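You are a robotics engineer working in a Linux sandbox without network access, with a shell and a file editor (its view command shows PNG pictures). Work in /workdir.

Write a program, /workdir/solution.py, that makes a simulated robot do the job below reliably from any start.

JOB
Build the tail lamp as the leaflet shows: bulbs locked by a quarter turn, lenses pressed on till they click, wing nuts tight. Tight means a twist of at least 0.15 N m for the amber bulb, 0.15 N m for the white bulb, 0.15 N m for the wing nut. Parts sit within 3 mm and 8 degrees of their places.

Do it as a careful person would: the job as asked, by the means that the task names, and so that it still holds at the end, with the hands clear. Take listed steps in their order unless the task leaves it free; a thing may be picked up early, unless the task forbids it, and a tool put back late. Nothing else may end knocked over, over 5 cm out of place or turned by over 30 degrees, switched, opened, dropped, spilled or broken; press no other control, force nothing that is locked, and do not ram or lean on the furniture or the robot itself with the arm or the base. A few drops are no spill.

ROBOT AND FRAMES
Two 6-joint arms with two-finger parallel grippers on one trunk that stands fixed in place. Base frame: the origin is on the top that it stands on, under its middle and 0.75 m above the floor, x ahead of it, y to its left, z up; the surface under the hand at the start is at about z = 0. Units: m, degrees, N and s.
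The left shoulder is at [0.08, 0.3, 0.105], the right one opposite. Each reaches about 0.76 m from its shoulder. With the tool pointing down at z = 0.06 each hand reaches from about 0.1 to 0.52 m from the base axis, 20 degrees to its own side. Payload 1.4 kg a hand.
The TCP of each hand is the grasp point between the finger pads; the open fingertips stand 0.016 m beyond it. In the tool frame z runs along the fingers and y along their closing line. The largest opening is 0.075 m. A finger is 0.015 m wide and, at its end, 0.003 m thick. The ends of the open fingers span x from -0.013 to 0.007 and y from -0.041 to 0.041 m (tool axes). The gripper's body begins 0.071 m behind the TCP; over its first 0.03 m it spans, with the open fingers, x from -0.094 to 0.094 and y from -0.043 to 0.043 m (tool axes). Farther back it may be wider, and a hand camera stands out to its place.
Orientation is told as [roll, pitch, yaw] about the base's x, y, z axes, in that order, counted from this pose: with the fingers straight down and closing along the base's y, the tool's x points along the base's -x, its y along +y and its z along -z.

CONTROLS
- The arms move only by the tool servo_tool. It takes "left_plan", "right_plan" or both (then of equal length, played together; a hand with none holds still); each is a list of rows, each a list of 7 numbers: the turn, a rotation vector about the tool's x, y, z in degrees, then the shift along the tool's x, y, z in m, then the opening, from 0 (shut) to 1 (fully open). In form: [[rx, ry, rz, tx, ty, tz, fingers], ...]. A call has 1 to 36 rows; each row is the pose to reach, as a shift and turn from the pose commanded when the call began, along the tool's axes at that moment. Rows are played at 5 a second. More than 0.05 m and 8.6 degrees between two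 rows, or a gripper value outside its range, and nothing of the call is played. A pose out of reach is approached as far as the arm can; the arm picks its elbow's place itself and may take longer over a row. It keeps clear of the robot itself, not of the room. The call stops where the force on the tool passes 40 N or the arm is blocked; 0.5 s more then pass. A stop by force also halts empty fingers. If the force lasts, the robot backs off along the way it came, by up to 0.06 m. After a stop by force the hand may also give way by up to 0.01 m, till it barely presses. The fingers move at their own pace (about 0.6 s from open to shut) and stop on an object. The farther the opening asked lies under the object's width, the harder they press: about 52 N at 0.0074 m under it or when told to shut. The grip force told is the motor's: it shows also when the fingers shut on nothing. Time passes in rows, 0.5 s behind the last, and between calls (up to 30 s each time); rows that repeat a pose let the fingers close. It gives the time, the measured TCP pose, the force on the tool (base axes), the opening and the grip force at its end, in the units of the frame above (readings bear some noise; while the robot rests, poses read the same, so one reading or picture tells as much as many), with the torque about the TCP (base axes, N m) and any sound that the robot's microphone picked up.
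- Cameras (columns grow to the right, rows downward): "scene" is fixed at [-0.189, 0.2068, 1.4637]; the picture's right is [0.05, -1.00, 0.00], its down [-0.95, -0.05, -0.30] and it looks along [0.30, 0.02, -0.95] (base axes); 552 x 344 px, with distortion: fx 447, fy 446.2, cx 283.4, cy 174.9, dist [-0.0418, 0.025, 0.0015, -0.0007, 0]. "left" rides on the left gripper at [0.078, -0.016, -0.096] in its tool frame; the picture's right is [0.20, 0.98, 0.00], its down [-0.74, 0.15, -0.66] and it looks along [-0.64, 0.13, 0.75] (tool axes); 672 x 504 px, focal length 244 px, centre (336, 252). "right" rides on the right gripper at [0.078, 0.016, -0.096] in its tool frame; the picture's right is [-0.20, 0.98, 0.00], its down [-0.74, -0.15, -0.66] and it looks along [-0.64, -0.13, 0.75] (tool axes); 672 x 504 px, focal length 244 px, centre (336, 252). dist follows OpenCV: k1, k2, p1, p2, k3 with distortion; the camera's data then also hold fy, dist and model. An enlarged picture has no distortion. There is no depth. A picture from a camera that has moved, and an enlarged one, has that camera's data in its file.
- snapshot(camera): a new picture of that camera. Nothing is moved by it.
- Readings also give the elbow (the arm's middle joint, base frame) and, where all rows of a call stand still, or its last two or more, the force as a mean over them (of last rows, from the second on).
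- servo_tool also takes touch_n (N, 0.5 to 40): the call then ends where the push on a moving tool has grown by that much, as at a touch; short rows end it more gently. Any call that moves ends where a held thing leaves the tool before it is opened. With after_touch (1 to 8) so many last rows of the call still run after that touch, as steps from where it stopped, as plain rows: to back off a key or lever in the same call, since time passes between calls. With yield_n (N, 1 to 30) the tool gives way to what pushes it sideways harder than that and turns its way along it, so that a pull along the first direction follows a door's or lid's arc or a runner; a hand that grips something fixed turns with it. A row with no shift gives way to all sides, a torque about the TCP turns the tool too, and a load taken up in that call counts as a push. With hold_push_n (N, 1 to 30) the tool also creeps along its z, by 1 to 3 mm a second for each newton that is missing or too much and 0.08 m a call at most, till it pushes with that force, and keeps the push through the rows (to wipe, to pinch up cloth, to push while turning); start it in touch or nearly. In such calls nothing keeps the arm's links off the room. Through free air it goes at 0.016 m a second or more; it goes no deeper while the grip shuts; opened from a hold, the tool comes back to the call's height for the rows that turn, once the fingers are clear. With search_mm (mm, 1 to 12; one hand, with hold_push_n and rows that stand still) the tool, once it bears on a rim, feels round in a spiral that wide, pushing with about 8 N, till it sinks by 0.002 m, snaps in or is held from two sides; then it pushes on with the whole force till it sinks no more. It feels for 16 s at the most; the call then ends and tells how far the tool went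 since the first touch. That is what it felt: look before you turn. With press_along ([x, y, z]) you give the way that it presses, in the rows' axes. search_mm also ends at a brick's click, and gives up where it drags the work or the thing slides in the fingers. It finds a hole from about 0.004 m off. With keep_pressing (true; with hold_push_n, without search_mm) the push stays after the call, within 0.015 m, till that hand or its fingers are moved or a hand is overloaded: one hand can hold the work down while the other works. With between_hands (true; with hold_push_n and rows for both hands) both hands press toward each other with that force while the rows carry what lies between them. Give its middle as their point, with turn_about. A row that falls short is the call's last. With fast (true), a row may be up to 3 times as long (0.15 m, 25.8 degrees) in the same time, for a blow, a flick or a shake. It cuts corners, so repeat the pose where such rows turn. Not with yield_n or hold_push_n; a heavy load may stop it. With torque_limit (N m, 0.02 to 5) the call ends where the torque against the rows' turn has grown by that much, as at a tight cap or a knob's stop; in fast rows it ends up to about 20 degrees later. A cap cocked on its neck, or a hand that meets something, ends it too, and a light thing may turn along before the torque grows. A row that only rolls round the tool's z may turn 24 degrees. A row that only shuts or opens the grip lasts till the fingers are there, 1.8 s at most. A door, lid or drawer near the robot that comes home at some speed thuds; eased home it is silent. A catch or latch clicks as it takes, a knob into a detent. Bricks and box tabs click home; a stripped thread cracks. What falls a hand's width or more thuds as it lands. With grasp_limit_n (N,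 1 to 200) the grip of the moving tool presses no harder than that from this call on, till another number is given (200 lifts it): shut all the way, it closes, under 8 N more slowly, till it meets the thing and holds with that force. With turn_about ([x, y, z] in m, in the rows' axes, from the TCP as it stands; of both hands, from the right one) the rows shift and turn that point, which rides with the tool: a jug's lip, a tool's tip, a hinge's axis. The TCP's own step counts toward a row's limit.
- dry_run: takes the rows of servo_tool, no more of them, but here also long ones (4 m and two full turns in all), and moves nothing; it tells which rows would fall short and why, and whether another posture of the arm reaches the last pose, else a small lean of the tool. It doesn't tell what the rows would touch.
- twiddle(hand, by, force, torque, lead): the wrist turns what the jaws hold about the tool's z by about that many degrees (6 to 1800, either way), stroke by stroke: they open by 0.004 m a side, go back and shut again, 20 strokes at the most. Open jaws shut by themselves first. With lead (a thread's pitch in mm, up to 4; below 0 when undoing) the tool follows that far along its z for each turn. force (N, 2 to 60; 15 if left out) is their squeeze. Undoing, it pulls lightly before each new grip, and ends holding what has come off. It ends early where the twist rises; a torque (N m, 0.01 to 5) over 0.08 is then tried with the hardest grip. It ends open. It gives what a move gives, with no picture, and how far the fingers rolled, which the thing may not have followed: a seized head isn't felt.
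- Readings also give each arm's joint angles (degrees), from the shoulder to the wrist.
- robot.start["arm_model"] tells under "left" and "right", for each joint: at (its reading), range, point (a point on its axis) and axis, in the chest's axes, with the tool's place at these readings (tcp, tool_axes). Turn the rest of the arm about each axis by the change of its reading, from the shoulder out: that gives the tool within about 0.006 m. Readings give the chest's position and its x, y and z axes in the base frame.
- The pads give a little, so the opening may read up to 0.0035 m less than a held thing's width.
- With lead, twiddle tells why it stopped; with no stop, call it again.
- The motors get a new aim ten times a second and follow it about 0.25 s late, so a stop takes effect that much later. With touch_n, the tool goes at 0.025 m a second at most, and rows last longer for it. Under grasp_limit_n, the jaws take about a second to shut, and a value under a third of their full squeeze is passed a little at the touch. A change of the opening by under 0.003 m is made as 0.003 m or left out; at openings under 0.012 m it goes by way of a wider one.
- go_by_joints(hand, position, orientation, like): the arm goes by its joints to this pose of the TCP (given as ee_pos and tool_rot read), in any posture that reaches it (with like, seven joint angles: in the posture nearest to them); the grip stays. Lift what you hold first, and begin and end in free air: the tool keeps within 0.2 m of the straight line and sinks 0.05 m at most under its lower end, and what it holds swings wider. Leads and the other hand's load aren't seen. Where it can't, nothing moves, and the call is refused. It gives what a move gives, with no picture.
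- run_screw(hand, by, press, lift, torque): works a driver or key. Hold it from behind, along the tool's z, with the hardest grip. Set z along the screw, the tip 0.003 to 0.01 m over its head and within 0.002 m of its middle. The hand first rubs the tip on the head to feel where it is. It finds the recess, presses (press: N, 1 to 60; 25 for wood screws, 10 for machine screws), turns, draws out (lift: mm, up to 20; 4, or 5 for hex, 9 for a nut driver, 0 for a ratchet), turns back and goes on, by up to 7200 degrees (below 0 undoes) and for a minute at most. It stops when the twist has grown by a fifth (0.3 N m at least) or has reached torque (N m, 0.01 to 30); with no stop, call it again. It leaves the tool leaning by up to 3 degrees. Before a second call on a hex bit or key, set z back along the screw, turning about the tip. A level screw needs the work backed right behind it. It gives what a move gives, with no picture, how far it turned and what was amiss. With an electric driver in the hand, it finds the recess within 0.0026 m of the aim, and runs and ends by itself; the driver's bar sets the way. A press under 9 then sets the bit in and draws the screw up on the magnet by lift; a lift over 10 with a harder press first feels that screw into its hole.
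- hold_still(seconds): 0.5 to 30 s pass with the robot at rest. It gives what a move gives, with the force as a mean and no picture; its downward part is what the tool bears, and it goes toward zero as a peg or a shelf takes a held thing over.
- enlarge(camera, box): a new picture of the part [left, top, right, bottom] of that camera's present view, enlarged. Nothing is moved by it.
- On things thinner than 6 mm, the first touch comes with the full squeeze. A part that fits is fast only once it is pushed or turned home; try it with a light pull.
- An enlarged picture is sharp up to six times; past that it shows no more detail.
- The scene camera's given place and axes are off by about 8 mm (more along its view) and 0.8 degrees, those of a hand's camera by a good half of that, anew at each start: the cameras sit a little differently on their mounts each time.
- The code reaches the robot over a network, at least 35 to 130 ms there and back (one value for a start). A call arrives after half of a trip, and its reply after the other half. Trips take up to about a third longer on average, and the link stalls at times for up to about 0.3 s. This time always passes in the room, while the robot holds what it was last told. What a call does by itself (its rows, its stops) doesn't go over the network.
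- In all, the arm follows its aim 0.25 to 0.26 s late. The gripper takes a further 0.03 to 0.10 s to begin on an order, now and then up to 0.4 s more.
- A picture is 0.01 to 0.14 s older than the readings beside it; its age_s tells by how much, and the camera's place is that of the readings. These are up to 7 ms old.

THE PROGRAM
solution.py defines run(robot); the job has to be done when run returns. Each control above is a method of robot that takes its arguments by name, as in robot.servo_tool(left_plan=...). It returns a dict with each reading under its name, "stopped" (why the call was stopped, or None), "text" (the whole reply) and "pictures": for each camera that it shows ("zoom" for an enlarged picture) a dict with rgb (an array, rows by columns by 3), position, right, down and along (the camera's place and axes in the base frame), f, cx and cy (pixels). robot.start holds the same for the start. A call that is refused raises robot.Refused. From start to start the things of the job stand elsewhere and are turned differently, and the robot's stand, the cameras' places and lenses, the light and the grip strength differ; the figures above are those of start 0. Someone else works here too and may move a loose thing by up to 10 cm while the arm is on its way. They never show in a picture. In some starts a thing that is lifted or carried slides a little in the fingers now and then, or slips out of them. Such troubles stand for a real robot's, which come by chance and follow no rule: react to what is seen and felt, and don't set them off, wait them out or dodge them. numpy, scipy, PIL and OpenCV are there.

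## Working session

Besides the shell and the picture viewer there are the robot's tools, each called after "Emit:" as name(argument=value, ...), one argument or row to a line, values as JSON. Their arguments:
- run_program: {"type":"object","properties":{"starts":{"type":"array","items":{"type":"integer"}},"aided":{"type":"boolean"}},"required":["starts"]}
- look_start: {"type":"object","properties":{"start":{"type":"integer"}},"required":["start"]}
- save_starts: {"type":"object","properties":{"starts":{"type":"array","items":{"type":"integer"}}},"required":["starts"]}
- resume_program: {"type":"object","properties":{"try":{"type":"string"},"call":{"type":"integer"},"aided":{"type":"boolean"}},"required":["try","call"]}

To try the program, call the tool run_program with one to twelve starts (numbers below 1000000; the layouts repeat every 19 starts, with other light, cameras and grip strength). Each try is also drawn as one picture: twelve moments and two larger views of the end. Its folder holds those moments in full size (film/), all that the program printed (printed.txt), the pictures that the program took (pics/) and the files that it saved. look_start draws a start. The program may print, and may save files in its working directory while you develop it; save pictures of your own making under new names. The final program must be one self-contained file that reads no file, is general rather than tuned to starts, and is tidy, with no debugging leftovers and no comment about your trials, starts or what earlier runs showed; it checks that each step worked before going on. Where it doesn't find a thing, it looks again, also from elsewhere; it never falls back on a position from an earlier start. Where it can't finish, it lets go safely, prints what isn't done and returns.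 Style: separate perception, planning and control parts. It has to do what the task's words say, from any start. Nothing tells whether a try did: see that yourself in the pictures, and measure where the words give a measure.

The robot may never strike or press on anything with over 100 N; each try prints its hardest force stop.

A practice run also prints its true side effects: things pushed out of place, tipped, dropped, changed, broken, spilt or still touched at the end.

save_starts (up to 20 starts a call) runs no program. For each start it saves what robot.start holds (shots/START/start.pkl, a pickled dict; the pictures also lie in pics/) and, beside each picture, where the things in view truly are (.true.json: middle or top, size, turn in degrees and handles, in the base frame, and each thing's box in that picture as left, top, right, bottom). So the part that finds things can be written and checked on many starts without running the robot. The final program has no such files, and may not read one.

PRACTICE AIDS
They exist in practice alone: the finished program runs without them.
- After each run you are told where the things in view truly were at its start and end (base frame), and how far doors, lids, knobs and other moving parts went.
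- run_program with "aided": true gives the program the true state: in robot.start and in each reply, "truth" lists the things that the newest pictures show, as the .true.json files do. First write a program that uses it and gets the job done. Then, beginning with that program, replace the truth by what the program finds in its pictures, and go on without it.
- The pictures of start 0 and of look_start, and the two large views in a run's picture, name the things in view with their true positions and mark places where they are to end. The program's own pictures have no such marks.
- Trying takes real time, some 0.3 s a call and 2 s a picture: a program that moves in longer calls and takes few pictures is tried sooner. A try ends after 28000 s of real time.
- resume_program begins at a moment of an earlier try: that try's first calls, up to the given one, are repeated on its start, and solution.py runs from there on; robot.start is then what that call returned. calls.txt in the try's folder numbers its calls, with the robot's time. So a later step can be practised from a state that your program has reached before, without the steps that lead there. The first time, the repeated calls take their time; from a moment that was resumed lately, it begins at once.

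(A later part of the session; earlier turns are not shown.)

```bash
cd /workdir && cat src/k_paths.py src/l_routes.py
```

```text
# ======================================================================================
# Planning: keeping clear
# ======================================================================================

def perch(swing, radius, height, lean=0.0, roll=0.0):
    """Joint angles for the wrist standing over a place in the arm's own plane."""
    q = solve_chain(pose((radius, 0, height), tool_axes(0, lean)))
    q[0], q[5] = swing, roll
    return q


class Space:
    """The room that one arm has, with its present opening and load, among a list of blocks."""

    TRAVEL_GAP, OWN_GAP = 0.014, 0.01

    def __init__(self, arm, blocks, width, load=None):
        self.arm, self.foot, self.blocks = arm, arm.foot, blocks
        self.balls = gripper_balls(width) if load is None else np.vstack([gripper_balls(width), load])
        self.guarded = guarded_balls(arm.side, width)
        self.offset = arm.calibration.of(arm.side, Calibration.OFFSET)
        self.centres = np.array([piece.pose[:3, 3] for piece in blocks])
        self.extents = np.array([np.abs(piece.pose[:3, :3]) @ piece.half for piece in blocks])

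    def room(self, q):
        """How far the joints are from their ends and the elbow from being straight."""
        return np.minimum(joint_room(q - self.offset), np.nan_to_num(q[..., 2] - 22 * DEG, nan=-1))

    @staticmethod
    def ride(balls, q):
        """The centres of balls that ride with the tool, their distances from the upper arm's axis, and the joints."""
        T, points, axes = chain(q)
        centres = balls[:, :3] @ T[:, :3, :3].transpose(0, 2, 1) + T[:, None, :3, 3]
        upper, spokes = (points[:, 2] - points[:, 1])[:, None], centres - points[:, 1:2]
        along = np.clip((spokes * upper).sum(-1) / UPPER_ARM[2] ** 2, 0, 1)
        return centres, norm(spokes - along[..., None] * upper), points, axes

    def leeway(self, q):
        """How far the hand is from where the robot would stop it short of the arm's own foot, shoulder or upper arm."""
        centres, from_upper, points, _ = self.ride(self.guarded, q - self.offset)
        distances = [block(0.016, 0.086, -0.05, 0.046).distance(centres), from_upper - 0.019,
                     norm(centres - points[:, 1:2] * (0.55, 0.55, 1)) - 0.032]
        return (np.min(distances, 0) - self.guarded[:, 3]).min(1)

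    def gaps(self, q, enough=0.04):
        """The least distance to anything for each row of joint angles, up to what is enough."""
        hand, from_upper, points, axes = self.ride(self.balls, q)
        shares = np.array([0, 0.25, 0.5, 0.75, 1.0])[:, None]
        links = np.concatenate([points[:, 2:3] + shares * (points[:, 3:4] - points[:, 2:3]), points[:, 4:5],
                                points[:, 4:5] + 0.045 * axes[:, 4:5]], 1)
        centres = apply(self.foot, np.concatenate([hand, links], 1))
        radii = np.r_[self.balls[:, 3], [0.045] * 7]
        gap = np.min([(centres[..., 2] - radii).min(1), (from_upper - self.balls[:, 3]).min(1) - 0.042,
                      self.leeway(q) - self.OWN_GAP, np.full(len(q), enough)], 0)
        low, high = (centres - radii[:, None]).min(1), (centres + radii[:, None]).max(1)
        for piece, centre, extent in zip(self.blocks, self.centres, self.extents):
            near = np.flatnonzero(np.maximum(low - centre - extent, centre - extent - high).max(1) < gap)
            if len(near):
                gap[near] = np.minimum(gap[near], (piece.distance(centres[near]) - radii).min(1))
        return gap

    def passable(self, a, b, ends, margin):
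        """Whether the straight joint move is free; near an end of the journey less room is asked."""
        count = int(np.abs((b - a) * (0.55, 0.5, 0.4, 0.3, 0.22, 0.15)).sum() / 0.012) + 2
        q = np.linspace(a, b, count)
        asked = np.full(count, margin)
        for end, gap in ends:
            asked = np.minimum(asked, gap - 1.5 * MM + 2 * margin * np.abs(q - end).max(1))
        return (self.gaps(q, margin + MM) >= asked).all()

    def perches(self, start, goal, random):
        """Joint angles over both ends of a journey and scattered along it."""
        nodes = [solve_chain(shifted(chain(q)[0], rot(EZ * q[0]) @ (aside, 0, 1) * rise))
                 for q in (start, goal) for rise in (0.02, 0.05, 0.08) for aside in (0, 0.7, -0.7)]
        for _ in range(90):
            between = start + (goal - start) * np.clip(random.uniform(-0.3, 1.3), 0, 1)
            lean = max(0, random.uniform(-0.6, 0.9))
            nodes.append(perch(between[0] + random.normal(0, 0.15), random.uniform(0.15, 0.4) + 0.1 * lean,
                               random.uniform(0.13, 0.18) + 0.14 * lean, lean, between[5] * random.choice([1, 1, 0])))
        nodes = np.array(nodes)
        return nodes[self.room(nodes) > 2 * DEG]

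    def shortest(self, nodes, ends, margin):
        """The nodes to pass from the first to the second, by a lazy search; None if there is no way."""
        cost = norm((nodes[:, None] - nodes) * (1, 1, 1, 0.6, 0.5, 0.4)) + 0.1
        queue, came_from, checks = [(0.0, 0.0, 0, 0)], {}, 0
        while queue and checks < 500:
            _, spent, node, before = heapq.heappop(queue)
            if node in came_from:
                continue
            checks += 1
            if node and not self.passable(nodes[before], nodes[node], ends, margin):
                continue
            came_from[node] = before
            if node == 1:
                way = [1]
                while came_from[way[-1]]:
                    way.append(came_from[way[-1]])
                return list(nodes[way[::-1]])
            for other in range(1, len(nodes)):
                if other not in came_from:
                    total = spent + cost[node, other]
                    heapq.heappush(queue, (total + 1.5 * cost[other, 1], total, other, node))
        return None

    def path(self, start, goal):
        """Joint angles to pass on a free way; a narrow one is taken only where no wide one is found."""
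        ends, random = list(zip((start, goal), self.gaps(np.array([start, goal])))), np.random.default_rng(1)
        for margin in self.TRAVEL_GAP * np.array([1, 1, 0.6, 0.3]):
            if self.passable(start, goal, ends, margin):
                return [goal]
            nodes = self.perches(start, goal, random)
            way = self.shortest(np.vstack([start, goal, nodes[self.gaps(nodes) > margin]]), ends, margin)
            if way:
                return way
        raise Trouble("no free way was found")


# ======================================================================================
# Planning: grasps, and stops on the way where one grasp will not do
# ======================================================================================

@dataclass
class Hop:
    """One carry: an arm takes a part with a grasp and brings it to a pose, which may be its seat."""
    part: Thing
    arm: object
    grasp: Grasp
    source: np.ndarray
    target: np.ndarray
    final: bool
    cost: float

    @property
    def start(self):
        return self.source @ self.grasp.tool


@dataclass
class Shove:
    """The shut fingers push a part along the table, from where no hand can take it."""
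    part: Thing
    arm: object
    start: np.ndarray
    way: np.ndarray
    cost: float


class Planner:
    HOVER, LIFT = 0.035, 0.017
    STEP, TILT = 7.5 * DEG, 9 * DEG
    HOP_COST = 6.0

    def __init__(self, bench, calibration, arms):
        self.bench, self.calibration, self.arms = bench, calibration, arms

    def supposing(self, without, *added):
        return Planner(self.bench.changed(without, *added), self.calibration, self.arms)

    def other(self, arm):
        return self.arms[SIDES[1 - SIDES.index(arm.side)]]

    def blocks(self, *without):
        return self.bench.blocks(*without) + self.calibration.fixed_blocks()

    def space(self, arm, *without, alone=False):
        """The room of an arm as it is now; alone leaves out the other arm."""
        load = arm.load
        balls = load and np.c_[apply(load.pose, load.part.kind.balls[:, :3]), load.part.kind.balls[:, 3]]
        blocks = self.blocks(load and load.part, *without) + ([] if alone else arm_blocks(self.other(arm)))
        return Space(arm, blocks, max(arm.width, arm.opening), balls)

    @staticmethod
    def posture_costs(space, tools, rise=HOVER, least=0.5 * MM):
        """What speaks against standing at each tool pose and coming down to it; infinite where it cannot be."""
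        raised = tools + pose(EZ * rise) - np.eye(4)
        low, high = space.arm.joints_for(tools), space.arm.joints_for(raised)
        room = np.minimum(space.room(low), space.room(high))
        costs = np.full(len(tools), np.inf)
        able = np.flatnonzero((room > 2.5 * DEG) & (tools[:, 2, 2] < -0.5))
        gap = np.full(len(tools), -1.0)
        if len(able):
            gap[able] = space.gaps(low[able], 0.006)
            able = able[gap[able] > least]
        if len(able):
            able = able[space.gaps((low[able] + high[able]) / 2, 0.006) > least]
            costs[able] = (2.5 * (1 + tools[able, 2, 2]) + np.exp(-room[able] / (6 * DEG))
                           + np.exp(-gap[able] / 0.002) + 0.1 * low[able, 5] ** 2)
        return costs

    def grasp_table(self, part, placings, seat=None):
        """For each placing of a part, each arm and each grasp: the cost, and the twin pose that has it."""
        kind, blocks, arms = part.kind, self.blocks(part), list(self.arms.values())
        twins = [kind.twins(T) for T in placings]
        everyone = np.vstack(twins)
        costs = np.full((len(everyone), len(arms), len(kind.grasps)), np.inf)
        for (side, arm), (index, grasp) in itertools.product(enumerate(arms), enumerate(kind.grasps)):
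            if seat is None or grasp.fitting:
                opening, rise = (seat.release, seat.approach - seat.rest) if seat else (grasp.opening, self.HOVER)
                space = Space(arm, blocks, opening)
                costs[:, side, index] = self.posture_costs(space, everyone @ grasp.tool, rise) + grasp.cost / 2
        split = np.split(costs, np.cumsum([len(some) for some in twins])[:-1])
        return np.array([some.min(0) for some in split]), np.array([t[some.argmin(0)] for t, some in zip(twins, split)])

    def can_take(self, part):
        return np.isfinite(self.grasp_table(part, [part.pose])[0]).any()

    def free_spots(self, part, count):
        """Places on the table, between the arms and well clear of all else."""
        base = self.calibration.base
        spots = apply(base, [(x, y, 0.01) for x in np.arange(0.12, 0.46, 0.02) for y in np.arange(-0.5, 0.51, 0.02)])
        clear = np.min([piece.distance(spots) for piece in self.blocks(part)], 0) - min(part.kind.reach, 0.05)
        ranges = np.array([norm(spots - self.calibration.foot(side)[:3, 3]) for side in SIDES])
        merit = (np.minimum(clear, 0.05) - 0.15 * np.abs(ranges - 0.33).max(0) - 0.05 * norm(spots)
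                 - 10 * (clear < 0.018))
        chosen = []
        while len(chosen) < count and merit.max() > -5:
            chosen.append(spots[merit.argmax()])
            merit[norm(spots - chosen[-1]) < 0.065] = -10
        return chosen

    def stops(self, part):
        """Ever longer lists of poses in which the part can be put down on the way."""
        kind, blocks = part.kind, self.blocks(part) + [block(0.065, 0.165, 0, 0.1)]
        for count in (5, 14, 40):
            found = [flat(*spot[:2], yaw) @ rest for spot in self.free_spots(part, count) for rest in kind.stops
                     for yaw in np.arange(0, max(kind.period(rest) - DEG, DEG), 30 * DEG)]
            found = [T for T in found if Thing(kind, T).gap_to(blocks) > 0.012]
            if found:
                yield found

    def route(self, part, seat=None, failed=()):
        """The first hop of the cheapest way of a part to a seat, or else to any free place; None if there is none."""
        kind, arms = part.kind, list(self.arms.values())

        def cheapest(costs, targets, final):
            placing, side, index = np.unravel_index(costs.argmin(), costs.shape)
            return Hop(part, arms[side], kind.grasps[index], sources[side, index], targets[placing, side, index],
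                       final, costs.min())

        (take,), (sources,) = self.grasp_table(part, [part.pose])
        if not np.isfinite(take).any():
            return None
        for hop in failed:
            if isinstance(hop, Hop) and hop.part.kind is kind:
                take[arms.index(hop.arm)] += [2.5 if grasp is hop.grasp else 1.0 for grasp in kind.grasps]
        if seat:
            fit, goals = self.grasp_table(part, seat.goals(), seat)
            if np.isfinite(take + fit).any():
                return cheapest(take + fit, goals, True)
        for stops in self.stops(part):
            put, poses = self.grasp_table(part, stops)
            get = self.grasp_table(part, [kind.settled(T) for T in stops])[0] if len(kind.stops) > 1 else put
            onward = (get + fit.min(0)).min((1, 2)) if seat else np.zeros(len(stops))
            onward = np.minimum(onward, self.HOP_COST + (get + (put + onward[:, None, None]).min(0)).min((1, 2)))
            total = take + put + onward[:, None, None] + self.HOP_COST
            if np.isfinite(total).any():
                return cheapest(total, poses, False)
        return None

    def shove(self, part):
        """The best push that brings a part into the open; None if there is none."""
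        kind, blocks, options = part.kind, self.blocks(part), []
        tilts = [np.eye(3)] + [rot(rot(EZ * k * 60 * DEG) @ EX * tilt * DEG) for k in range(6) for tilt in (15, 30)]
        axes = [tilt @ tool_axes(yaw) for tilt in tilts for yaw in np.arange(12) * 30 * DEG]
        spots = apply(part.pose, kind.balls[:, :3]) - part.middle
        for heading in np.arange(24) * 15 * DEG:
            along = rot(EZ * heading) @ EX
            if min(part.gap_to(blocks, along * run) for run in (0.01, 0.03, 0.05, 0.07)) < min(part.gap_to(blocks) - MM, 0.004):
                continue
            tip = part.middle * (1, 1, 0) - along * ((kind.balls[:, 3] - spots @ along).max() + 0.012) + EZ * 0.004
            starts = np.array([pose(tip - R[:, 2] * FINGERTIP, R) for R in axes])
            moved = Thing(kind, shifted(part.pose, along * 0.05))
            outcome = 4 * (not self.supposing(part, moved).can_take(moved)) - 50 * min(moved.gap_to(blocks), 0.04)
            for arm in self.arms.values():
                costs = self.posture_costs(Space(arm, self.blocks(), 0.0), starts) + outcome
                for run in (0.03, 0.06):
                    costs += self.posture_costs(Space(arm, blocks, 0.0), starts + pose(along * run) - np.eye(4)) / 2
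                options.append(Shove(part, arm, starts[costs.argmin()], along * 0.06, costs.min()))
        return min((shove for shove in options if shove.cost < np.inf), key=lambda shove: shove.cost, default=None)

    def hindrances(self, seat, parts):
        """Loose things that lie over the housing, or that no hand could take once the seat is filled."""
        later = self.supposing(None, Thing(seat.kind, flat(0, seat.y, 0, seat.home), True))
        return [other for other in self.bench.loose() if other not in parts
                and (other.gap_to([block(0.032, 0.14, FLOOR, 0.2)]) < 0 or not later.can_take(other))]

    def moves(self, seat, done, failed):
        """What might be done next for a seat, the best first; None for what cannot be done."""
        parts, moved = self.bench.loose(seat.kind), [move.part for move in done]
        for other in self.hindrances(seat, parts):
            if other not in moved:
                yield self.route(other, None, failed)
        yield min(filter(None, (self.route(part, seat, failed) for part in parts)), key=lambda hop: hop.cost, default=None)
        for part, other in itertools.product(parts, self.bench.loose()):
            near = min(norm(other.middle - part.middle), norm(other.middle - EY * seat.y)) < other.kind.reach + 0.11
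            if near and other is not part and other not in moved and self.supposing(other).route(part, seat):
                yield self.route(other, None, failed)
        for part in parts:
            yield self.shove(part)

    def next_move(self, seat, done, failed):
        for move in filter(None, self.moves(seat, done, failed)):
            return move
        raise Trouble(f"no way was found to bring the {seat.kind.name} to its place")

    def stop_for(self, arm):
        """Where an arm can put down what it holds."""
        load = arm.load
        for stops in self.stops(load.part):
            twins = np.vstack([load.part.kind.twins(T) for T in stops])
            costs = self.posture_costs(Space(arm, self.blocks(load.part), load.grasp.opening), twins @ load.grasp.tool)
            if np.isfinite(costs).any():
                return twins[costs.argmin()]
        raise Trouble(f"there is no room to put down the {load.part.kind.name}")

    def stance(self, tools, opening, *without):
        """The arm and the one of these tool poses that suit each other best."""
        arms = list(self.arms.values())
        costs = np.array([self.posture_costs(Space(arm, self.blocks(*without), opening), np.array(tools), self.LIFT)
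                          for arm in arms])
        if not np.isfinite(costs).any():
            raise Trouble("no hand can get there")
        side, index = np.unravel_index(costs.argmin(), costs.shape)
        return arms[side], tools[index]

    def stroke(self, part, wanted):
        """The arm that turns a standing part farthest clockwise, and the tool's poses along that turn.

        The tool tilts away from the housing's middle, and may lean over from one turning grasp to the next.
        """
        grasps, blocks, count, options = part.kind.turning_grasps, self.blocks(part), round(2 * np.pi / self.STEP), []
        tilt = np.r_[-self.TILT * part.pose[1, 3] / STUDS[0], np.zeros(5)]
        tools = np.array([[nudged(part.pose @ flat(0, 0, -k * self.STEP) @ grasp.tool @ pose(EZ * 0.012), tilt)
                           @ pose(EZ * -0.012) for k in range(count)] for grasp in grasps])
        leaning = np.abs(np.arange(len(grasps))[:, None] - np.arange(len(grasps)))
        leaning = np.where(leaning > 1, np.inf, leaning)
        for arm in self.arms.values():
            shut, opened = (np.array([self.posture_costs(Space(arm, blocks, width), row, rise) for row in tools])
                            for width, rise in ((grasps[0].width, 0.0), (grasps[0].opening, self.LIFT)))
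            for first in range(0, count, count // (part.kind.folds or count)):
                spent, ways = opened[:, first], [[tool] for tool in tools[:, first]]
                for steps in range(1, round(wanted / self.STEP) + 1):
                    at, before = (first + steps) % count, (spent + leaning).argmin(1)
                    spent = (spent + leaning).min(1) + shut[:, at] / 4
                    if not np.isfinite(spent).any():
                        break
                    ways = [ways[index] + [tool] for index, tool in zip(before, tools[:, at])]
                    total = spent + opened[:, at]
                    options.append((total.min() - 3 * steps, arm, ways[total.argmin()]))
        cost, arm, way = min(options, key=lambda option: option[0], default=(np.inf, None, None))
        if not np.isfinite(cost):
            raise Trouble(f"no hand can turn the {part.kind.name}")
        return arm, np.array(way)

    def outlooks(self, arm, point, distances=(0.08, 0.11, 0.15, 0.2), leans=(0, -0.25, 0.3, 0.6), like=None):
        """Joint angles from which the arm's camera sees a point beyond its fingertips, best first."""
        axes = [(tool_axes(yaw, lean), lean) for yaw in np.arange(24) * 15 * DEG for lean in leans]
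        tools = np.array([pose(point - distance * R[:, 2], R) for distance in distances for R, _ in axes])
        costs = np.array([1.5 * max(lean, 0) + 4 * distance for distance in distances for _, lean in axes])
        space, q = self.space(arm, alone=True), arm.joints_for(tools)
        able = np.flatnonzero(space.room(q) > 4 * DEG)
        if len(able):
            able = able[space.gaps(q[able]) > Space.TRAVEL_GAP]
        roll = q[able, 5] - (0 if like is None else like[5])
        return q[able[np.argsort(costs[able] + 0.3 * np.abs(roll))]]

    def varied_outlooks(self, arm, point, count):
        """A few outlooks on a point that differ as much as can be."""
        q, chosen = self.outlooks(arm, point, (0.11, 0.14, 0.2), (0, 0.35, 0.7)), [0]
        while len(chosen) < min(count, len(q)):
            chosen.append(norm((q[:, None] - q[chosen]) * (1, 1, 1, 1, 1, 0.5)).min(1).argmax())
        return sorted(q[chosen], key=lambda joints: joints[5]) if len(q) else []

    def parking(self, arm):
        """Joint angles with the hand drawn in and turned away from the other arm."""
        outward = 1 if arm.side == "left" else -1
        q = np.array([perch(outward * swing * DEG, radius, 0.16) for swing in (60, 80, 40, 100, 120, 20)
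                      for radius in (0.17, 0.14)])
        return q[self.space(arm, alone=True).gaps(q, 0.04).argmax()]
```

```bash
cd /workdir && cat src/g_eyes.py src/i_scout.py; cat exp/h.py; cat lg.sh; cat sm.py
```

```text
# ======================================================================================
# Perception: measuring with the hand cameras
# ======================================================================================

class Eyes:
    """Takes pictures and measures the housing and the parts in them."""

    SIZE, FOCAL = np.array([672, 504]), 244.0
    GOOD = 0.45

    def __init__(self, robot, bench, calibration):
        self.robot, self.bench, self.calibration = robot, bench, calibration

    def view(self, arm, around=None, reach=0.06):
        """A picture; with a point to look at, an enlarged one of what lies within reach of it."""
        mount = self.calibration.mount(arm.side)
        camera = arm.tool @ mount
        local = None if around is None else apply(inv(camera), around)
        if local is None or local[2] < reach:
            picture = self.robot.snapshot(camera=arm.side)["pictures"][arm.side]
        else:
            half = np.clip(reach / local[2] * self.FOCAL * 4 / 3, 57, self.SIZE[0] / 2) * np.array([1, 0.75])
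            centre = np.clip(local[:2] / local[2] * self.FOCAL + self.SIZE / 2, half, self.SIZE - half)
            box = np.round(np.r_[centre - half, centre + half]).astype(int).tolist()
            picture = self.robot.enlarge(camera=arm.side, box=box)["pictures"]["zoom"]
        return View(picture, camera, [(inv(mount) @ T, solids) for T, solids in gripper_scene(arm.width)])

    def scene(self, arm, *without):
        if arm.load:
            arm.load.part.pose = arm.tool @ arm.load.pose
        return self.bench.scene(*without)

    def measure_fingertips(self, arm):
        """Finds the camera's mount from the outline of the open fingers."""
        view = self.view(arm, apply(arm.tool, EZ * 0.004), 0.045)
        view.gripper = []
        tool = arm.tool
        fingers = [Solid(apply(T, solid.points), "finger", solid.traced)
                   for T, solids in gripper_scene(arm.width) for solid in solids]
        fit = fit_outline([view], tool, fingers, self.scene(arm), freedom(0.3 * DEG, 4 * MM), view.pose[:3, 3])
        if fit.score > self.GOOD:
            turn = np.kron(np.eye(2), tool[:3, :3])
            self.calibration.add_fingertips(arm.side, inv(fit.pose) @ view.pose, turn.T @ fit.information @ turn)
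        return fit

    def correct(self, arm, view, camera, information):
        """Takes in a measured camera pose: the calibration learns from it and the rest is corrected."""
        view.pose = camera
        self.calibration.add_sighting(arm.side, arm.reading, arm.aim, camera, information)
        arm.correction = camera @ inv(self.calibration.camera(arm.side, arm.reading, arm.aim)[0])

    def anchor(self, arm, view, least=GOOD):
        """Measures the camera against the housing."""
        housing, steps = self.bench.housing, 1.3 * self.calibration.doubt(arm.side, arm.reading, arm.aim)
        fit = fit_outline([view], housing.pose, HOUSING, self.scene(arm, housing), steps, view.pose[:3, 3])
        if fit.score > least and fit.count * fit.score > 50:
            self.correct(arm, view, inv(fit.pose) @ view.pose, fit.information)
            return fit
        return None

    def fit_part(self, arm, view, part, T, steps, **options):
        return fit_outline([view], T, part.kind.looks(T), self.scene(arm, part), steps, apply(T, part.kind.middle),
                           **options)

    def measure(self, arm, part, shift, turn):
        """Measures a part at rest near where it is thought to be; its height and tilt tell about the camera.

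        A nut on its side may have rolled onto a wing, which makes no difference to how it is gripped.
        """
        view, middle = self.view(arm, part.middle, max(0.04, 1.1 * part.kind.reach + 3 * shift)), part.middle
        to_part = lever(middle - view.pose[:3, 3])
        doubt = 1.3 * norm(to_part @ self.calibration.doubt(arm.side, arm.reading, arm.aim))
        lying, own = tilt_of(part.pose) > 30 * DEG, np.eye(6)[:, 2:5]
        steps = freedom((*doubt[:2], turn * (lying or part.kind.folds > 0)), (shift, shift, doubt[5]))
        if lying and part.kind is NUT:
            own = np.c_[own, np.r_[part.pose[:3, 2], 0, 0, 0]]
            steps = np.c_[steps, 11 * DEG * own[:, 3]]
        fit = self.fit_part(arm, view, part, part.pose, steps)
        if fit.score > self.GOOD:
            seen, part.pose = (nudged(pose(middle), ways @ ways.T @ fit.step) @ pose(-middle) @ part.pose
                               for ways in (own, own[:, :3]))
            shared = fit.information @ own
            known = fit.information - shared @ np.linalg.solve(own.T @ shared + np.eye(own.shape[1]), shared.T)
            self.correct(arm, view, seen @ inv(fit.pose) @ view.pose, to_part.T @ known @ to_part / 2)
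        return fit

    def measure_load(self, arm):
        """Measures how the part sits in the fingers: first near where it was gripped, then as if it had slid."""
        load, tool, kind = arm.load, arm.tool, arm.load.part.kind
        view = self.view(arm, apply(tool @ load.pose, kind.middle), max(0.04, 1.2 * kind.reach))
        fits = [self.fit_part(arm, view, load.part, tool @ load.gripped, np.c_[
            freedom((square, turn, square), (shift, 0.3 * MM, shift), tool[:3, :3]), np.r_[0, 0, 0, EZ * slide]])
            for square, turn, shift, slide in (((0.4 + (not kind.folds)) * DEG, 0.7 * DEG, 0.6 * MM, 0.1 * MM),
                                               ((0.4 + (not kind.folds)) * DEG, 4 * DEG, 1.5 * MM, 3 * MM))]
        slid = int(fits[1].score > max(fits[0].score + 0.15, self.GOOD))
        if fits[slid].score > self.GOOD:
            load.pose = inv(tool) @ fits[slid].pose
        if slid:
            load.gripped = load.pose
        return fits[slid]

    def measure_heading(self, arm, part):
        """Measures how a part on its stud is turned; gives by how much that differs from what was thought."""
        view = self.view(arm, part.middle, 0.04)
        fit = self.fit_part(arm, view, part, part.pose, freedom((0, 0, 9 * DEG), (0.7 * MM, 0.7 * MM, MM)))
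        turn = fit.step[2] * (fit.score > self.GOOD)
        part.pose = part.pose @ flat(0, 0, turn)
        return turn

    def inspect(self, arm, part, doubt):
        """The pose of a part in the housing that is within some doubt of where it is thought; None if it is not seen."""
        self.anchor(arm, self.view(arm, np.array((0, 0.6 * part.middle[1], FLOOR)), 0.13))
        view = self.view(arm, part.middle, max(0.04, 1.2 * part.kind.reach))
        turn, headings = doubt / max(part.kind.reach, 0.025), range(0, 180, 15) if part.kind is NUT else [0]
        steps = freedom((turn, turn, turn * bool(part.kind.folds)), doubt)
        fit = max((self.fit_part(arm, view, part, part.pose @ flat(0, 0, yaw * DEG), steps) for yaw in headings),
                  key=lambda fit: (fit.score - 0.3) * fit.count ** 0.5)
        return fit.pose if fit.score > self.GOOD else None


# ======================================================================================
# Perception: what stands on the table
# ======================================================================================

# The plainest things are looked for first, since what is found no longer misleads the search for the rest.
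STOCK = [GUARD, HOLDER, SEAL_REST, SEAL, LEAFLET, AMBER_LENS, RED_LENS, WHITE_LENS, REFLECTOR, REFLECTOR, REFLECTOR,
         AMBER_BULB, WHITE_BULB, WHITE_BULB, NUT, NUT]


@dataclass(eq=False)
class Shot:
    """A wide picture, and the two arms as they stood."""
    arm: object
    other: object
    view: View


class Scout:
    """Finds the housing, the other things and the unknown clutter in wide pictures, and finds things again."""

    FINE, COARSE = 0.003, 0.006
    GONE, FOUND, SURE = 0.35, 0.55, 0.75

    def __init__(self, bench, calibration, eyes):
        self.bench, self.calibration, self.eyes = bench, calibration, eyes
        self.table = {}

    def shoot(self, arm, other):
        return Shot(copy.copy(arm), copy.copy(other), self.eyes.view(arm))

    def aim(self, shots):
        for shot in shots:
            shot.view.pose = self.calibration.camera(shot.arm.side, shot.arm.reading, shot.arm.aim)[0]

    def sight(self, shot):
        blocks = self.calibration.fixed_blocks() + arm_blocks(shot.other) + arm_blocks(shot.arm)[:1]
        return Sight(shot.view, self.table[shot.arm.side], [(np.eye(4), [piece.solid() for piece in blocks])])

    def surroundings(self):
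        return apply(self.calibration.base, [(-0.1, -0.85, 0), (0.85, -0.85, 0), (0.85, 0.85, 0), (-0.1, 0.85, 0)])[:, :2]

    def top_near(self, point, reach):
        corners = cv2.intersectConvexConvex(np.float32(self.bench.top), np.float32(square(point, reach)))[1]
        return square(point, reach) if corners is None or len(corners) < 3 else corners[:, 0].astype(float)

    def find_housing(self, shots):
        """Sets the world's frame on the housing, with its cable toward -y; tells whether it was found."""
        self.calibration.start_from(np.eye(4))
        self.aim(shots)
        self.table = {side: table_shade([shot.view for shot in shots if shot.arm.side == side]) for side in SIDES}
        sights, guesses = [self.sight(shot) for shot in shots], []
        top = Chart(sights, [], self.surroundings(), self.COARSE).table_top()
        for _ in range(3):
            guesses.append(Chart(sights, [(T, HOUSING) for T in guesses], top, self.COARSE).find(LAMP)[1])
        for guess in guesses:
            if self.calibrate(shots, inv(guess)):
                chart = Chart(sights, [], square((0, 0), 0.005), self.FINE, 0.2)
                as_it_is, turned = (chart.match(CABLE, np.eye(4), [yaw])[0] for yaw in (0, np.pi))
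                return as_it_is >= turned or self.calibrate(shots, flat(0, 0, np.pi) @ self.calibration.base)
        return False

    def calibrate(self, shots, base):
        """Measures the housing in each shot, the clearest first; tells whether enough of them showed it."""
        self.calibration.start_from(base)
        left = list(shots)
        for least in (self.SURE, self.SURE, self.FOUND):
            self.aim(left)
            shown = [(len(Outline(shot.view, np.eye(4), HOUSING, [], 5).points), shot) for shot in left]
            for count, shot in sorted(shown, key=lambda entry: -entry[0]):
                self.aim([shot])
                if count > 60 and self.eyes.anchor(copy.copy(shot.arm), shot.view, least):
                    left.remove(shot)
        self.aim(shots)
        return len(shots) - len(left) >= 4

    def confirm(self, sights, thing):
        """Fits a thing in the sights that show it best and moves it there; gives how well it fits."""
        kind, middle, solids, scene = thing.kind, thing.middle, thing.kind.looks(thing.pose), self.bench.scene(thing)
        merits = np.array([sight.merit(thing.pose, solids, scene) for sight in sights])
        shift = 3.5 * MM + kind.reach / 60
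        steps = freedom((0, 0, min(0.008 / kind.reach, kind.period(thing.pose))), (shift, shift, 0))
        fits = [fit_outline([sights[index].view], thing.pose, solids, scene, steps, middle)
                for index in np.argsort(-merits)[:4] if merits[index] > 0]
        good = [fit for fit in fits if fit.score > self.FOUND]
        if good:
            step = np.average([fit.step for fit in good], 0, [(fit.count * fit.score) ** 2 for fit in good])
            thing.pose = nudged(pose(middle), step) @ pose(-middle) @ thing.pose
        scores = sorted(fit.score * min(1, fit.count / 12) for fit in fits)[-2:]
        return np.mean(scores) if scores else 0.0

    def look_for(self, kind, sights, corners):
        """Adds the best further thing of a kind that the sights show between the corners, if there is one."""
        cell, tried = self.COARSE if kind is LEAFLET else self.FINE, []
        while len(tried) < 4 and not (tried and tried[-1][0] > self.SURE):
            scene = self.bench.scene() + [(thing.pose, kind.looks(thing.pose)) for _, thing in tried]
            match, T = Chart(sights, scene, corners, cell, min(kind.reach, 0.1)).find(kind)
            if match < 0.1:
                break
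            thing = Thing(kind, T)
            tried.append((self.confirm(sights, thing), thing))
        score, thing = max(tried, key=lambda entry: entry[0], default=(0, None))
        if score < (self.SURE if kind is LEAFLET else self.FOUND):
            return None
        self.bench.things.append(thing)
        return thing

    def review(self, shot, point):
        """Measures the things round a point anew; takes those off the bench that are gone, and gives them."""
        self.eyes.anchor(shot.arm, shot.view, self.SURE)
        sight, gone = self.sight(shot), []
        for thing in self.bench.things[1:]:
            near = not thing.fitted and thing.kind is not LEAFLET and norm(thing.middle - point) < 0.22
            if near and sight.merit(thing.pose, thing.kind.looks(thing.pose), self.bench.scene(thing)) > 6:
                if self.confirm([sight], thing) < self.GONE and thing.kind.grasps:
                    gone.append(thing)
        self.bench.things = [thing for thing in self.bench.things if thing not in gone]
        return gone

    def missing(self):
        left = list(STOCK)
        for thing in self.bench.things:
            if thing.kind in left:
                left.remove(thing.kind)
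        return left

    def take_stock(self, shots):
        """Finds all that is not yet known, and keeps the rest of what is not bare table as clutter."""
        sights = [self.sight(shot) for shot in shots]
        if self.bench.top is None:
            self.bench.top = Chart(sights, self.bench.scene(), self.surroundings(), self.COARSE).table_top()
        for kind in [LEAFLET] + STOCK:
            if kind in self.missing():
                self.look_for(kind, sights, self.bench.top if kind.grasps else self.top_near((0, 0), 0.36))
        self.bench.clutter = self.patches(Chart(sights, self.bench.scene(), self.bench.top, self.FINE, 0.05)) + self.walls()

    def patches(self, chart):
        places = np.dstack([chart.low + chart.cell * np.indices(chart.shape).transpose(1, 2, 0), np.zeros(chart.shape)])
        known = [piece.placed(thing.pose) for thing in self.bench.things for piece in thing.kind.blocks]
        cells = np.min([piece.distance(places) for piece in known + self.calibration.fixed_blocks()], 0) > 0.02
        found = [Patch(chart.within == 0, chart.low, chart.cell, 0.05)]
        for seen_at, height in ((0.006, 0.025), (0.03, 0.06), (0.06, 0.1), (0.1, 0.27)):
            cells &= (chart.layer(seen_at)[1:].sum(0) > 0.7) & (chart.within > 0)
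            cells = cv2.morphologyEx(cells.astype(np.uint8), cv2.MORPH_OPEN, np.ones((3, 3), np.uint8)) > 0
            if cells.any():
                found.append(Patch(cells, chart.low, chart.cell, height))
        return found

    def walls(self):
        """Beyond the long far edges of the table there may be a wall."""
        found = []
        for a, b in zip(self.bench.top, np.roll(self.bench.top, -1, 0)):
            edge = flat(*(a + b) / 2, np.arctan2(a[0] - b[0], b[1] - a[1]))
            if norm(b - a) > 0.3 and edge[:3, 0] @ self.calibration.base[:3, 0] > 0.5:
                found.append(block(0.2, 1.5, 0, 1.0, 0.21).placed(edge))
        return found
import pickle,time,io,base64,zlib,traceback,re
np.set_printoptions(precision=2,suppress=True,linewidth=200)
K6=np.array([57.3]*3+[1e3]*3)
OUT=open('out.txt','w')
ALLK={k.name:k for k in STOCK+[LAMP]}
class Tap:
    n=0;clock=0;last=None;use={};truth=[]
    def __init__(s,robot): s.r=robot;s.start=robot.start;s.Refused=robot.Refused
    def __getattr__(s,name):
        f=getattr(s.r,name)
        def call(**kw):
            Tap.n+=1;t=time.time()
            try: r=f(**kw)
            except s.Refused as e: P('   << REFUSED',name,str(e)[:300]);raise
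            u=Tap.use.setdefault(name,[0,0,0]);u[0]+=1;u[1]+=time.time()-t;u[2]+=min(30,r.get('clock',Tap.clock)-Tap.clock);Tap.clock=r.get('clock',Tap.clock);Tap.last=r
            if 'truth' in r and name in('snapshot','enlarge'): Tap.truth=r['truth']
            extra=[l for l in r.get('text','').split('\n') if name not in('snapshot','enlarge') and l.strip() and ('out of reach' in l or not re.match(r'\s*(left|right|chest|clock|truth)',l))]
            if extra or r.get('stopped'): P('   <<',name,' | '.join(extra)[:300])
            return r
        return call
def P(*a): print(f'{Tap.n:4d} {Tap.clock:6.1f}',*a,file=OUT,flush=True)
def D6(T,G=np.eye(4)): return difference(T,G)*K6
def _globals():
    g={}
    for k in ALLK.values():
        g['k'+k.name]=k
        for i,gr in enumerate(k.grasps): g[f'g{k.name}{i}']=gr
    for c in(Calibration,Arm,Bench,Thing,Load,Block,Solid,Grasp,Patch): g['c'+c.__name__]=c
    return g
def dump(job,name):
    ids={id(v):k for k,v in _globals().items()};ids[id(job.eyes.robot)]='robot'
    class Pk(pickle.Pickler):
        def persistent_id(s,o): return ids.get(id(o))
    b=io.BytesIO();Pk(b).dump(dict(n=Tap.n,cal=job.calibration.__dict__,bench={k:([(type(c).__name__,{a:(np.float16(x) if a=='aside' else x) for a,x in c.__dict__.items()}) for c in v] if k=='clutter' else v) for k,v in job.bench.__dict__.items()},arms={h:{k:v for k,v in a.__dict__.items() if k!='calibration'} for h,a in job.arms.items()},working=job.hands.working,todo=len(job.to_do),table=job.scout.table))
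    open(f'ck_{Tap.n:04d}_{name}.bin','wb').write(zlib.compress(b.getvalue()));import resource;P('CHECKPOINT',name,'rss',resource.getrusage(0).ru_maxrss//1024)
def restore(job,blob):
    g=_globals();g['robot']=job.eyes.robot
    class Up(pickle.Unpickler):
        def persistent_load(s,k): return g[k]
    d=Up(io.BytesIO(zlib.decompress(base64.b64decode(blob)))).load();cl=[]
    for n,v in d['bench']['clutter']:
        c=g['c'+n].__new__(g['c'+n]);c.__dict__.update({a:(np.float64(x) if a=='aside' else x) for a,x in v.items()});cl.append(c)
    d['bench']['clutter']=cl
    Tap.n=d['n'];job.calibration.__dict__.update(d['cal']);job.bench.__dict__.update(d['bench']);job.hands.working=d['working'];job.to_do=SEATS[len(SEATS)-d['todo']:];job.scout.table=d['table']
    for h,a in job.arms.items(): a.__dict__.update(d['arms'][h])
REC=[]
def skey(so):
    if so is PALM: return 'PALM'
    for k,f in FINGERS.items():
        if so is f: return f'FINGERS[{k}]'
    for n,k in ALLK.items():
        if so is k.solids: return f'ALLK[{n!r}].solids'
        if so is k.standing_solids: return f'ALLK[{n!r}].standing_solids'
    return '[]'
_fit=fit_outline;DRAW=[False]
def fit_outline(views,T,solids,scene,steps,pivot=None,reaches=None,**kw):
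    f=_fit(views,T,solids,scene,steps,pivot,reaches,**kw)
    if DRAW[0]:
        name=next((k.name.replace(' ','_') for k in ALLK.values() if solids is k.solids or solids is k.standing_solids),'other')
        v=views[0];P('     fit',name,f.count,round(f.score,2),f.step*K6)
        REC.append(dict(n=Tap.n,name=name,cam=v.pose.copy(),f=v.focal,c=v.centre,grip=[(a,skey(b)) for a,b in v.gripper],T=T,solids=skey(solids),scene=[(a,skey(b)) for a,b in scene],steps=steps,pivot=pivot,out=f.pose,score=f.score))
        cv2.imwrite(f'r{Tap.n:04d}.jpg',v.rgb.astype(np.uint8)[...,::-1],[1,94])
    return f
def state(arm,tag=''):
    P('  ST',tag,arm.side[0],'tcp',np.round(arm.tool[:3,3]*1e3,1),'w',round(arm.width*1e3,1),'slack',np.round(arm.slack/DEG,1),'F',arm.force,'T',arm.torque,*(['load',np.round(D6(arm.tool@arm.load.pose),1)] if arm.load else []))
def brief(x):
    if isinstance(x,Arm): return x.side
    if isinstance(x,(Thing,Seat)): return x.kind.name+(str(np.round(x.middle*1e3).astype(int)) if isinstance(x,Thing) else f' y{x.y}')
    if isinstance(x,Kind): return x.name
    if isinstance(x,Hop): return f'HOP {brief(x.part)} {x.arm.side} g{[g is x.grasp for g in x.part.kind.grasps].index(True)} final={x.final} cost {x.cost:.1f} to {np.round(D6(x.target))} q {np.round(x.arm.joints_for(x.start)/DEG)}'
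    if isinstance(x,Shove): return f'SHOVE {brief(x.part)} {x.arm.side} {np.round(x.way*1e3)} q {np.round(x.arm.joints_for(x.start)/DEG)}'
    if isinstance(x,(bool,np.bool_,str,int)) or x is None: return str(x)
    if isinstance(x,(float,np.floating)): return f'{x:.4g}'
    if isinstance(x,np.ndarray) and x.shape==(6,): return str(x*K6)
    if isinstance(x,np.ndarray) and x.shape==(4,4): return str(np.round(D6(x),1))
    if isinstance(x,(tuple,list)) and len(x)<5: return '('+' '.join(map(brief,x))+')'
    return '.'
def trace(cls,*names,st=False,pre=False):
    for name in names:
        def wrap_(f,name=name):
            def g(*a,**k):
                if pre: P('>>',name,*map(brief,a[1:]))
                try: r=f(*a,**k)
                except Trouble as e: P('  !!',name,e);raise
                if not pre or r is not None: P('  ',name,*(map(brief,a[1:]) if not pre and name!='next_move' else ()),'->',brief(r))
                if st: state(a[0] if isinstance(a[0],Arm) else a[1] if isinstance(a[1],Arm) else a[1].arm,name)
                return r
            return g
        setattr(cls,name,wrap_(getattr(cls,name)))
trace(Job,'fill','examine','search','search_everywhere','perform','fasten','reconsider','recover',pre=True);trace(Planner,'next_move');trace(Scout,'review','look_for','find_housing');trace(Eyes,'inspect','measure_heading')
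trace(Hands,'close_on','come_down','put_down','sink','push','back_off','shove',st=True);trace(Arm,'settle');trace(Fitter,'line_up','goes_in','resists',st=True);trace(Fitter,'stroke','snaps_home','press_seal','press_lens')
_fill=Job.fill
def fill(job,seat):
    DRAW[0]=True;dump(job,f'seat{len(SEATS)-len(job.to_do)}');_fill(job,seat)
Job.fill=fill
_ts=Scout.take_stock
def take_stock(s,shots):
    d=DRAW[0];DRAW[0]=False;_ts(s,shots);DRAW[0]=d
Scout.take_stock=take_stock
_Job=Job;_run=run
def experiment(job):
    if not CK: job.survey()
    job.assemble();print('BUILT')
def run(robot):
    job=Job(Tap(robot));t0=time.time();c0=time.process_time()
    try:
        if CK: restore(job,CK)
        experiment(job)
    except Trouble as e: P('STOPPED',e);print('STOPPED',e,len(job.to_do))
    except Exception: P(traceback.format_exc());print(traceback.format_exc()[-120:])
    try: job.withdraw()
    except Exception: P(traceback.format_exc())
    import resource;P('END rss',resource.getrusage(0).ru_maxrss//1024,'real',round(time.time()-t0),'cpu',round(time.process_time()-c0),{k:np.round(v).tolist() for k,v in Tap.use.items()});pickle.dump(REC,open('rec.pkl','wb'))
#!/bin/bash
# lg.sh RUN START from to [grep -v pattern]
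awk -v a=$3 -v b=$4 '$1>=a && $1<=b' runs/$1_start$2/out.txt | grep -v -E "${5:-ZZZZ}" | sed -E 's/ +/ /g; s/\[ /[/g; s/ \]/]/g; s/^ //' | cut -c1-${W:-190}
"""python3 sm.py RUN [starts]: one-line-per-seat summary of troubles"""
import sys,glob,re
for d in sorted(glob.glob(f'runs/{sys.argv[1]}_start*'),key=lambda d:int(d.split('start')[1])):
    s=int(d.split('start')[1])
    if sys.argv[2:] and str(s) not in sys.argv[2:]: continue
    try: L=open(d+'/out.txt').read().split('\n')
    except OSError: print(s,'no log');continue
    out=[];last=None;seat='survey';pecks=0;shown=None
    def add(t):
        global shown
        out.append((f'[{seat}] ' if shown!=seat else '')+t);shown=seat
    for l in L:
        w=l.split()
        if len(w)<3 or not w[0].isdigit(): continue
        n=w[0];t=' '.join(w[2:])
        if 'CHECKPOINT' in l: seat=w[3][4:]+'@'+n
        elif '!!' in l:
            m=' '.join(w[4:])
            if (n,m)!=last: add(f'{n}:{w[3]}:{m[:60]}')
            last=(n,m)
        elif '<<' in l and 'torque grew' not in l and 'heard: snap' not in l and 'snap' not in l: add(f'{n}<<{t[3:110]}')
        elif 'goes_in' in l and '-> False' in l: add(f'{n}peck')
        elif t.startswith('>> search'): add(f'{n}{t[3:22]}')
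        elif t.startswith('>> perform SHOVE'): add(f'{n}shove')
        elif t.startswith('press_lens'): add(f'{n}{t[:10]}{t[-7:]}')
        elif t.startswith('inspect') and t.endswith('None'): add(f'{n}unseen')
        elif w[2]=='STOPPED': add(t[:90])
        elif w[2]=='END': out.append(f'END {n} {w[1]}s rss{w[4]} real{w[6]}')
    print(f'{s}(L{s%19})',' '.join(out)[:1500])
```

```bash
cd /workdir && W=200 ./lg.sh 036 51 80 135; ls runs/036_start51 | head -30
```

```text
80 129.9 CHECKPOINT seat0 rss 343
80 129.9 >> fill seal y0.0
80 129.9 next_move -> HOP seal[127 117 14] right g1 final=True cost 0.9 to [0. 0. 0. 0. 0. 37.] q [34. 50. 55. 67. -5. 33.]
80 129.9 >> examine HOP seal[127 117 14] right g1 final=True cost 0.9 to [0. 0. 0. 0. 0. 37.] q [34. 50. 55. 67. -5. 33.]
82 134.7 fit housing 247 0.96 [0.15 -0.01 -0.06 0.6 0.38 1.49]
82 134.7 fit seal_rest 89 0.85 [0. 0. -0.06 -1.19 -1.63 0.]
82 134.7 fit seal 371 0.79 [0. 0. -0.17 -1.71 -2.47 0.]
82 134.7 review . . -> ()
83 134.7 fit seal 538 0.92 [-0.04 0.04 -0.05 0.54 0.45 0.82]
83 134.7 next_move -> HOP seal[126 115 14] right g1 final=True cost 0.9 to [0. 0. 0. 0. 0. 37.] q [34. 50. 56. 66. -5. 33.]
83 134.7 >> perform HOP seal[126 115 14] right g1 final=True cost 0.9 to [0. 0. 0. 0. 0. 37.] q [34. 50. 56. 66. -5. 33.] seal y0.0
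86 142.1 fit seal 549 0.89 [-0.15 0.15 0.1 -0.73 0.81 0.55]
91 149.0 settle [-0. 170. 0. 122.2 85.1 25.2] -> False
91 149.0 come_down right seal[125 116 14] [0.1 170. -0. 122.9 84.3 25.2] 0.026 -> None
91 149.0 ST come_down r tcp [121.4 85.1 22.7] w 26.4 slack [0.3 -0.1 -0. 0.1 0.3 -0.3] F [6.5 4.2 1.7] T [0.01 0. -0.01]
92 150.6 close_on right seal[125 116 14] . 30 -> None
92 150.6 ST close_on r tcp [120.8 85. 21.8] w 14.1 slack [0.3 -0.2 -0.1 0.1 0.3 -0.3] F [2.1 1.5 0.1] T [-0.02 0. -0.01]
95 155.3 fit housing 513 0.97 [0.05 -0.08 -0.05 -0.87 0.31 0.46]
96 155.3 fit seal 518 0.85 [0.29 0.17 -0.08 -0.36 0.38 0.22]
96 155.3 fit seal 516 0.85 [0.3 -0.03 -0.09 -0.37 0.37 0.32]
99 158.6 fit housing 476 0.96 [-0. -0.05 0.03 -0.21 -0.07 0.05]
100 158.6 fit seal 520 0.85 [0.3 0.06 -0.1 -0.31 0.35 0.19]
100 158.6 fit seal 521 0.85 [0.29 0.08 -0.11 -0.35 0.35 0.22]
105 164.7 settle [-0.2 169.8 -0. -3.4 -31.1 53.4] . -> True
106 164.7 fit housing 470 0.96 [-0.08 -0.06 0.02 -0.21 0.17 -0.2]
107 164.7 fit seal 521 0.9 [0.31 0.08 -0.14 -0.3 0.32 0.17]
107 164.7 fit seal 520 0.9 [0.3 0.1 -0.15 -0.32 0.33 0.19]
107 164.7 settle [-0.2 169.7 -0. -3.4 -31. 53.4] . -> True
107 164.7 line_up right seal y0.0 [0. 0. 0. 0. 0. 41.] -> None
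107 164.7 ST line_up r tcp [-3.4 -31.3 54.] w 14.1 slack [0.2 -0. 0.2 -0.3 -0.2 -0.] F [-0.2 0.6 -0.6] T [-0.03 -0.03 0.] load [0.2 -0.4 0. 0.4 0.1 44.5]
108 167.3 sink right 0.007 . -> 0.005048
108 167.3 ST sink r tcp [-4.3 -31.4 49.3] w 14.1 slack [0.2 2.1 0.2 -0.2 -0.1 -0.1] F [-2.7 -2.2 4.4] T [0.14 0.08 0.04] load [-0.3 0.3 0.1 -0.6 -0.2 39.5]
109 168.5 push right 3 . 0.4 -> None
109 168.5 ST push r tcp [-4.4 -31.5 48.2] w 14.1 slack [0. 2.2 0.5 0.2 -0.4 -0.] F [-3.7 -1.6 4.5] T [0.19 -0.02 0.] load [-0.3 0.5 0.1 -0.7 -0.3 38.4]
110 169.6 push right 6 . 0.4 -> None
110 169.6 ST push r tcp [-4.3 -31.7 47.9] w 14.1 slack [0. 2.9 1.1 0.2 -0.6 -0.1] F [-4.5 -2.1 8.7] T [0.22 -0.07 0.03] load [-0.4 0.6 0. -0.7 -0.5 38.1]
111 170.8 push right 10 . 0.4 -> None
111 170.8 ST push r tcp [-4.4 -31.6 47.4] w 14.1 slack [0. 3.8 1.8 0.5 -1.1 -0.1] F [-2.3 -1.7 13.8] T [0.22 -0.05 -0.03] load [-0.4 0.7 0. -0.7 -0.4 37.5]
111 170.8 goes_in right seal y0.0 -> False
111 170.8 ST goes_in r tcp [-4.4 -31.6 47.4] w 14.1 slack [0. 3.8 1.8 0.5 -1.1 -0.1] F [-2.3 -1.7 13.8] T [0.22 -0.05 -0.03] load [-0.4 0.7 0. -0.7 -0.4 37.5]
115 175.7 fit housing 468 0.97 [-0.01 -0.03 -0.06 0.01 -0.19 0.16]
116 175.7 fit seal 521 0.9 [0.47 0.09 -0.22 -0.24 0.36 0.27]
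116 175.7 fit seal 521 0.89 [0.45 0.11 -0.23 -0.27 0.37 0.29]
123 184.2 settle [-0.4 169.7 -0.3 -3.4 -31.1 53.4] . -> True
124 184.2 fit housing 470 0.96 [0.02 -0.01 0.06 0.01 0.2 -0.24]
125 184.2 fit seal 516 0.9 [0.52 0.17 -0.28 -0.21 0.33 0.24]
125 184.2 fit seal 517 0.9 [0.5 0.2 -0.29 -0.24 0.33 0.27]
125 184.2 settle [-0.4 169.6 -0.3 -3.4 -31. 53.5] . -> True
125 184.2 line_up right seal y0.0 [0. 0. 0. 0. 0. 41.] -> None
125 184.2 ST line_up r tcp [-3.4 -31.2 54.] w 14.1 slack [0.1 0.2 0.2 0.2 -0.1 0.1] F [1.1 0.4 0.] T [0.01 -0.01 -0.02] load [0.3 -0.2 -0.1 0.5 0.2 44.5]
126 186.7 sink right 0.007 . -> 0.005976
126 186.7 ST sink r tcp [-3.6 -32.1 48.3] w 14.1 slack [0.2 1.8 0.3 0.2 -0.2 0.2] F [-4.4 -2.7 4.1] T [0.09 -0.12 0.02] load [-0.2 0.8 -0.2 0.2 -0.8 38.5]
127 187.8 push right 3 . 0.4 -> None
127 187.8 ST push r tcp [-3.6 -32.2 48.1] w 14.1 slack [0. 2.3 0.6 0.1 -0.3 -0.] F [-4.8 -2.1 5.8] T [0.08 -0.12 0.] load [-0.2 0.9 -0.2 0.2 -1. 38.3]
128 189.0 push right 6 . 0.4 -> None
128 189.0 ST push r tcp [-3.8 -32. 47.8] w 14.1 slack [-0.1 3. 1.1 0.3 -0.6 -0.1] F [-1.8 -1.6 9.9] T [0.12 -0.03 0.02] load [-0.3 0.9 -0.1 -0. -0.8 38.]
129 190.2 push right 10 . 0.4 -> None
129 190.2 ST push r tcp [-4.1 -31.9 47.5] w 14.1 slack [-0. 3.8 1.8 0.4 -1.1 -0.2] F [-2.2 -0.6 13.] T [0.16 0.03 -0.02] load [-0.3 1. -0.1 -0.3 -0.7 37.6]
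129 190.2 goes_in right seal y0.0 -> False
129 190.2 ST goes_in r tcp [-4.1 -31.9 47.5] w 14.1 slack [-0. 3.8 1.8 0.4 -1.1 -0.2] F [-2.2 -0.6 13.] T [0.16 0.03 -0.02] load [-0.3 1. -0.1 -0.3 -0.7 37.6]
133 195.2 fit housing 470 0.96 [-0.05 -0.01 -0.04 0.11 -0.27 0.13]
134 195.2 fit seal 519 0.9 [0.5 0.1 -0.29 -0.19 0.35 0.26]
134 195.2 fit seal 519 0.9 [0.49 0.11 -0.3 -0.21 0.35 0.28]
calls.txt
ck_0080_seat0.bin
film
film.png
out.txt
pics
printed.txt
r0082.jpg
r0083.jpg
r0086.jpg
r0095.jpg
r0096.jpg
r0099.jpg
r0100.jpg
r0106.jpg
r0107.jpg
r0115.jpg
r0116.jpg
r0124.jpg
r0125.jpg
r0133.jpg
r0134.jpg
r0138.jpg
r0139.jpg
r0146.jpg
r0147.jpg
r0155.jpg
r0156.jpg
r0159.jpg
r0160.jpg
```

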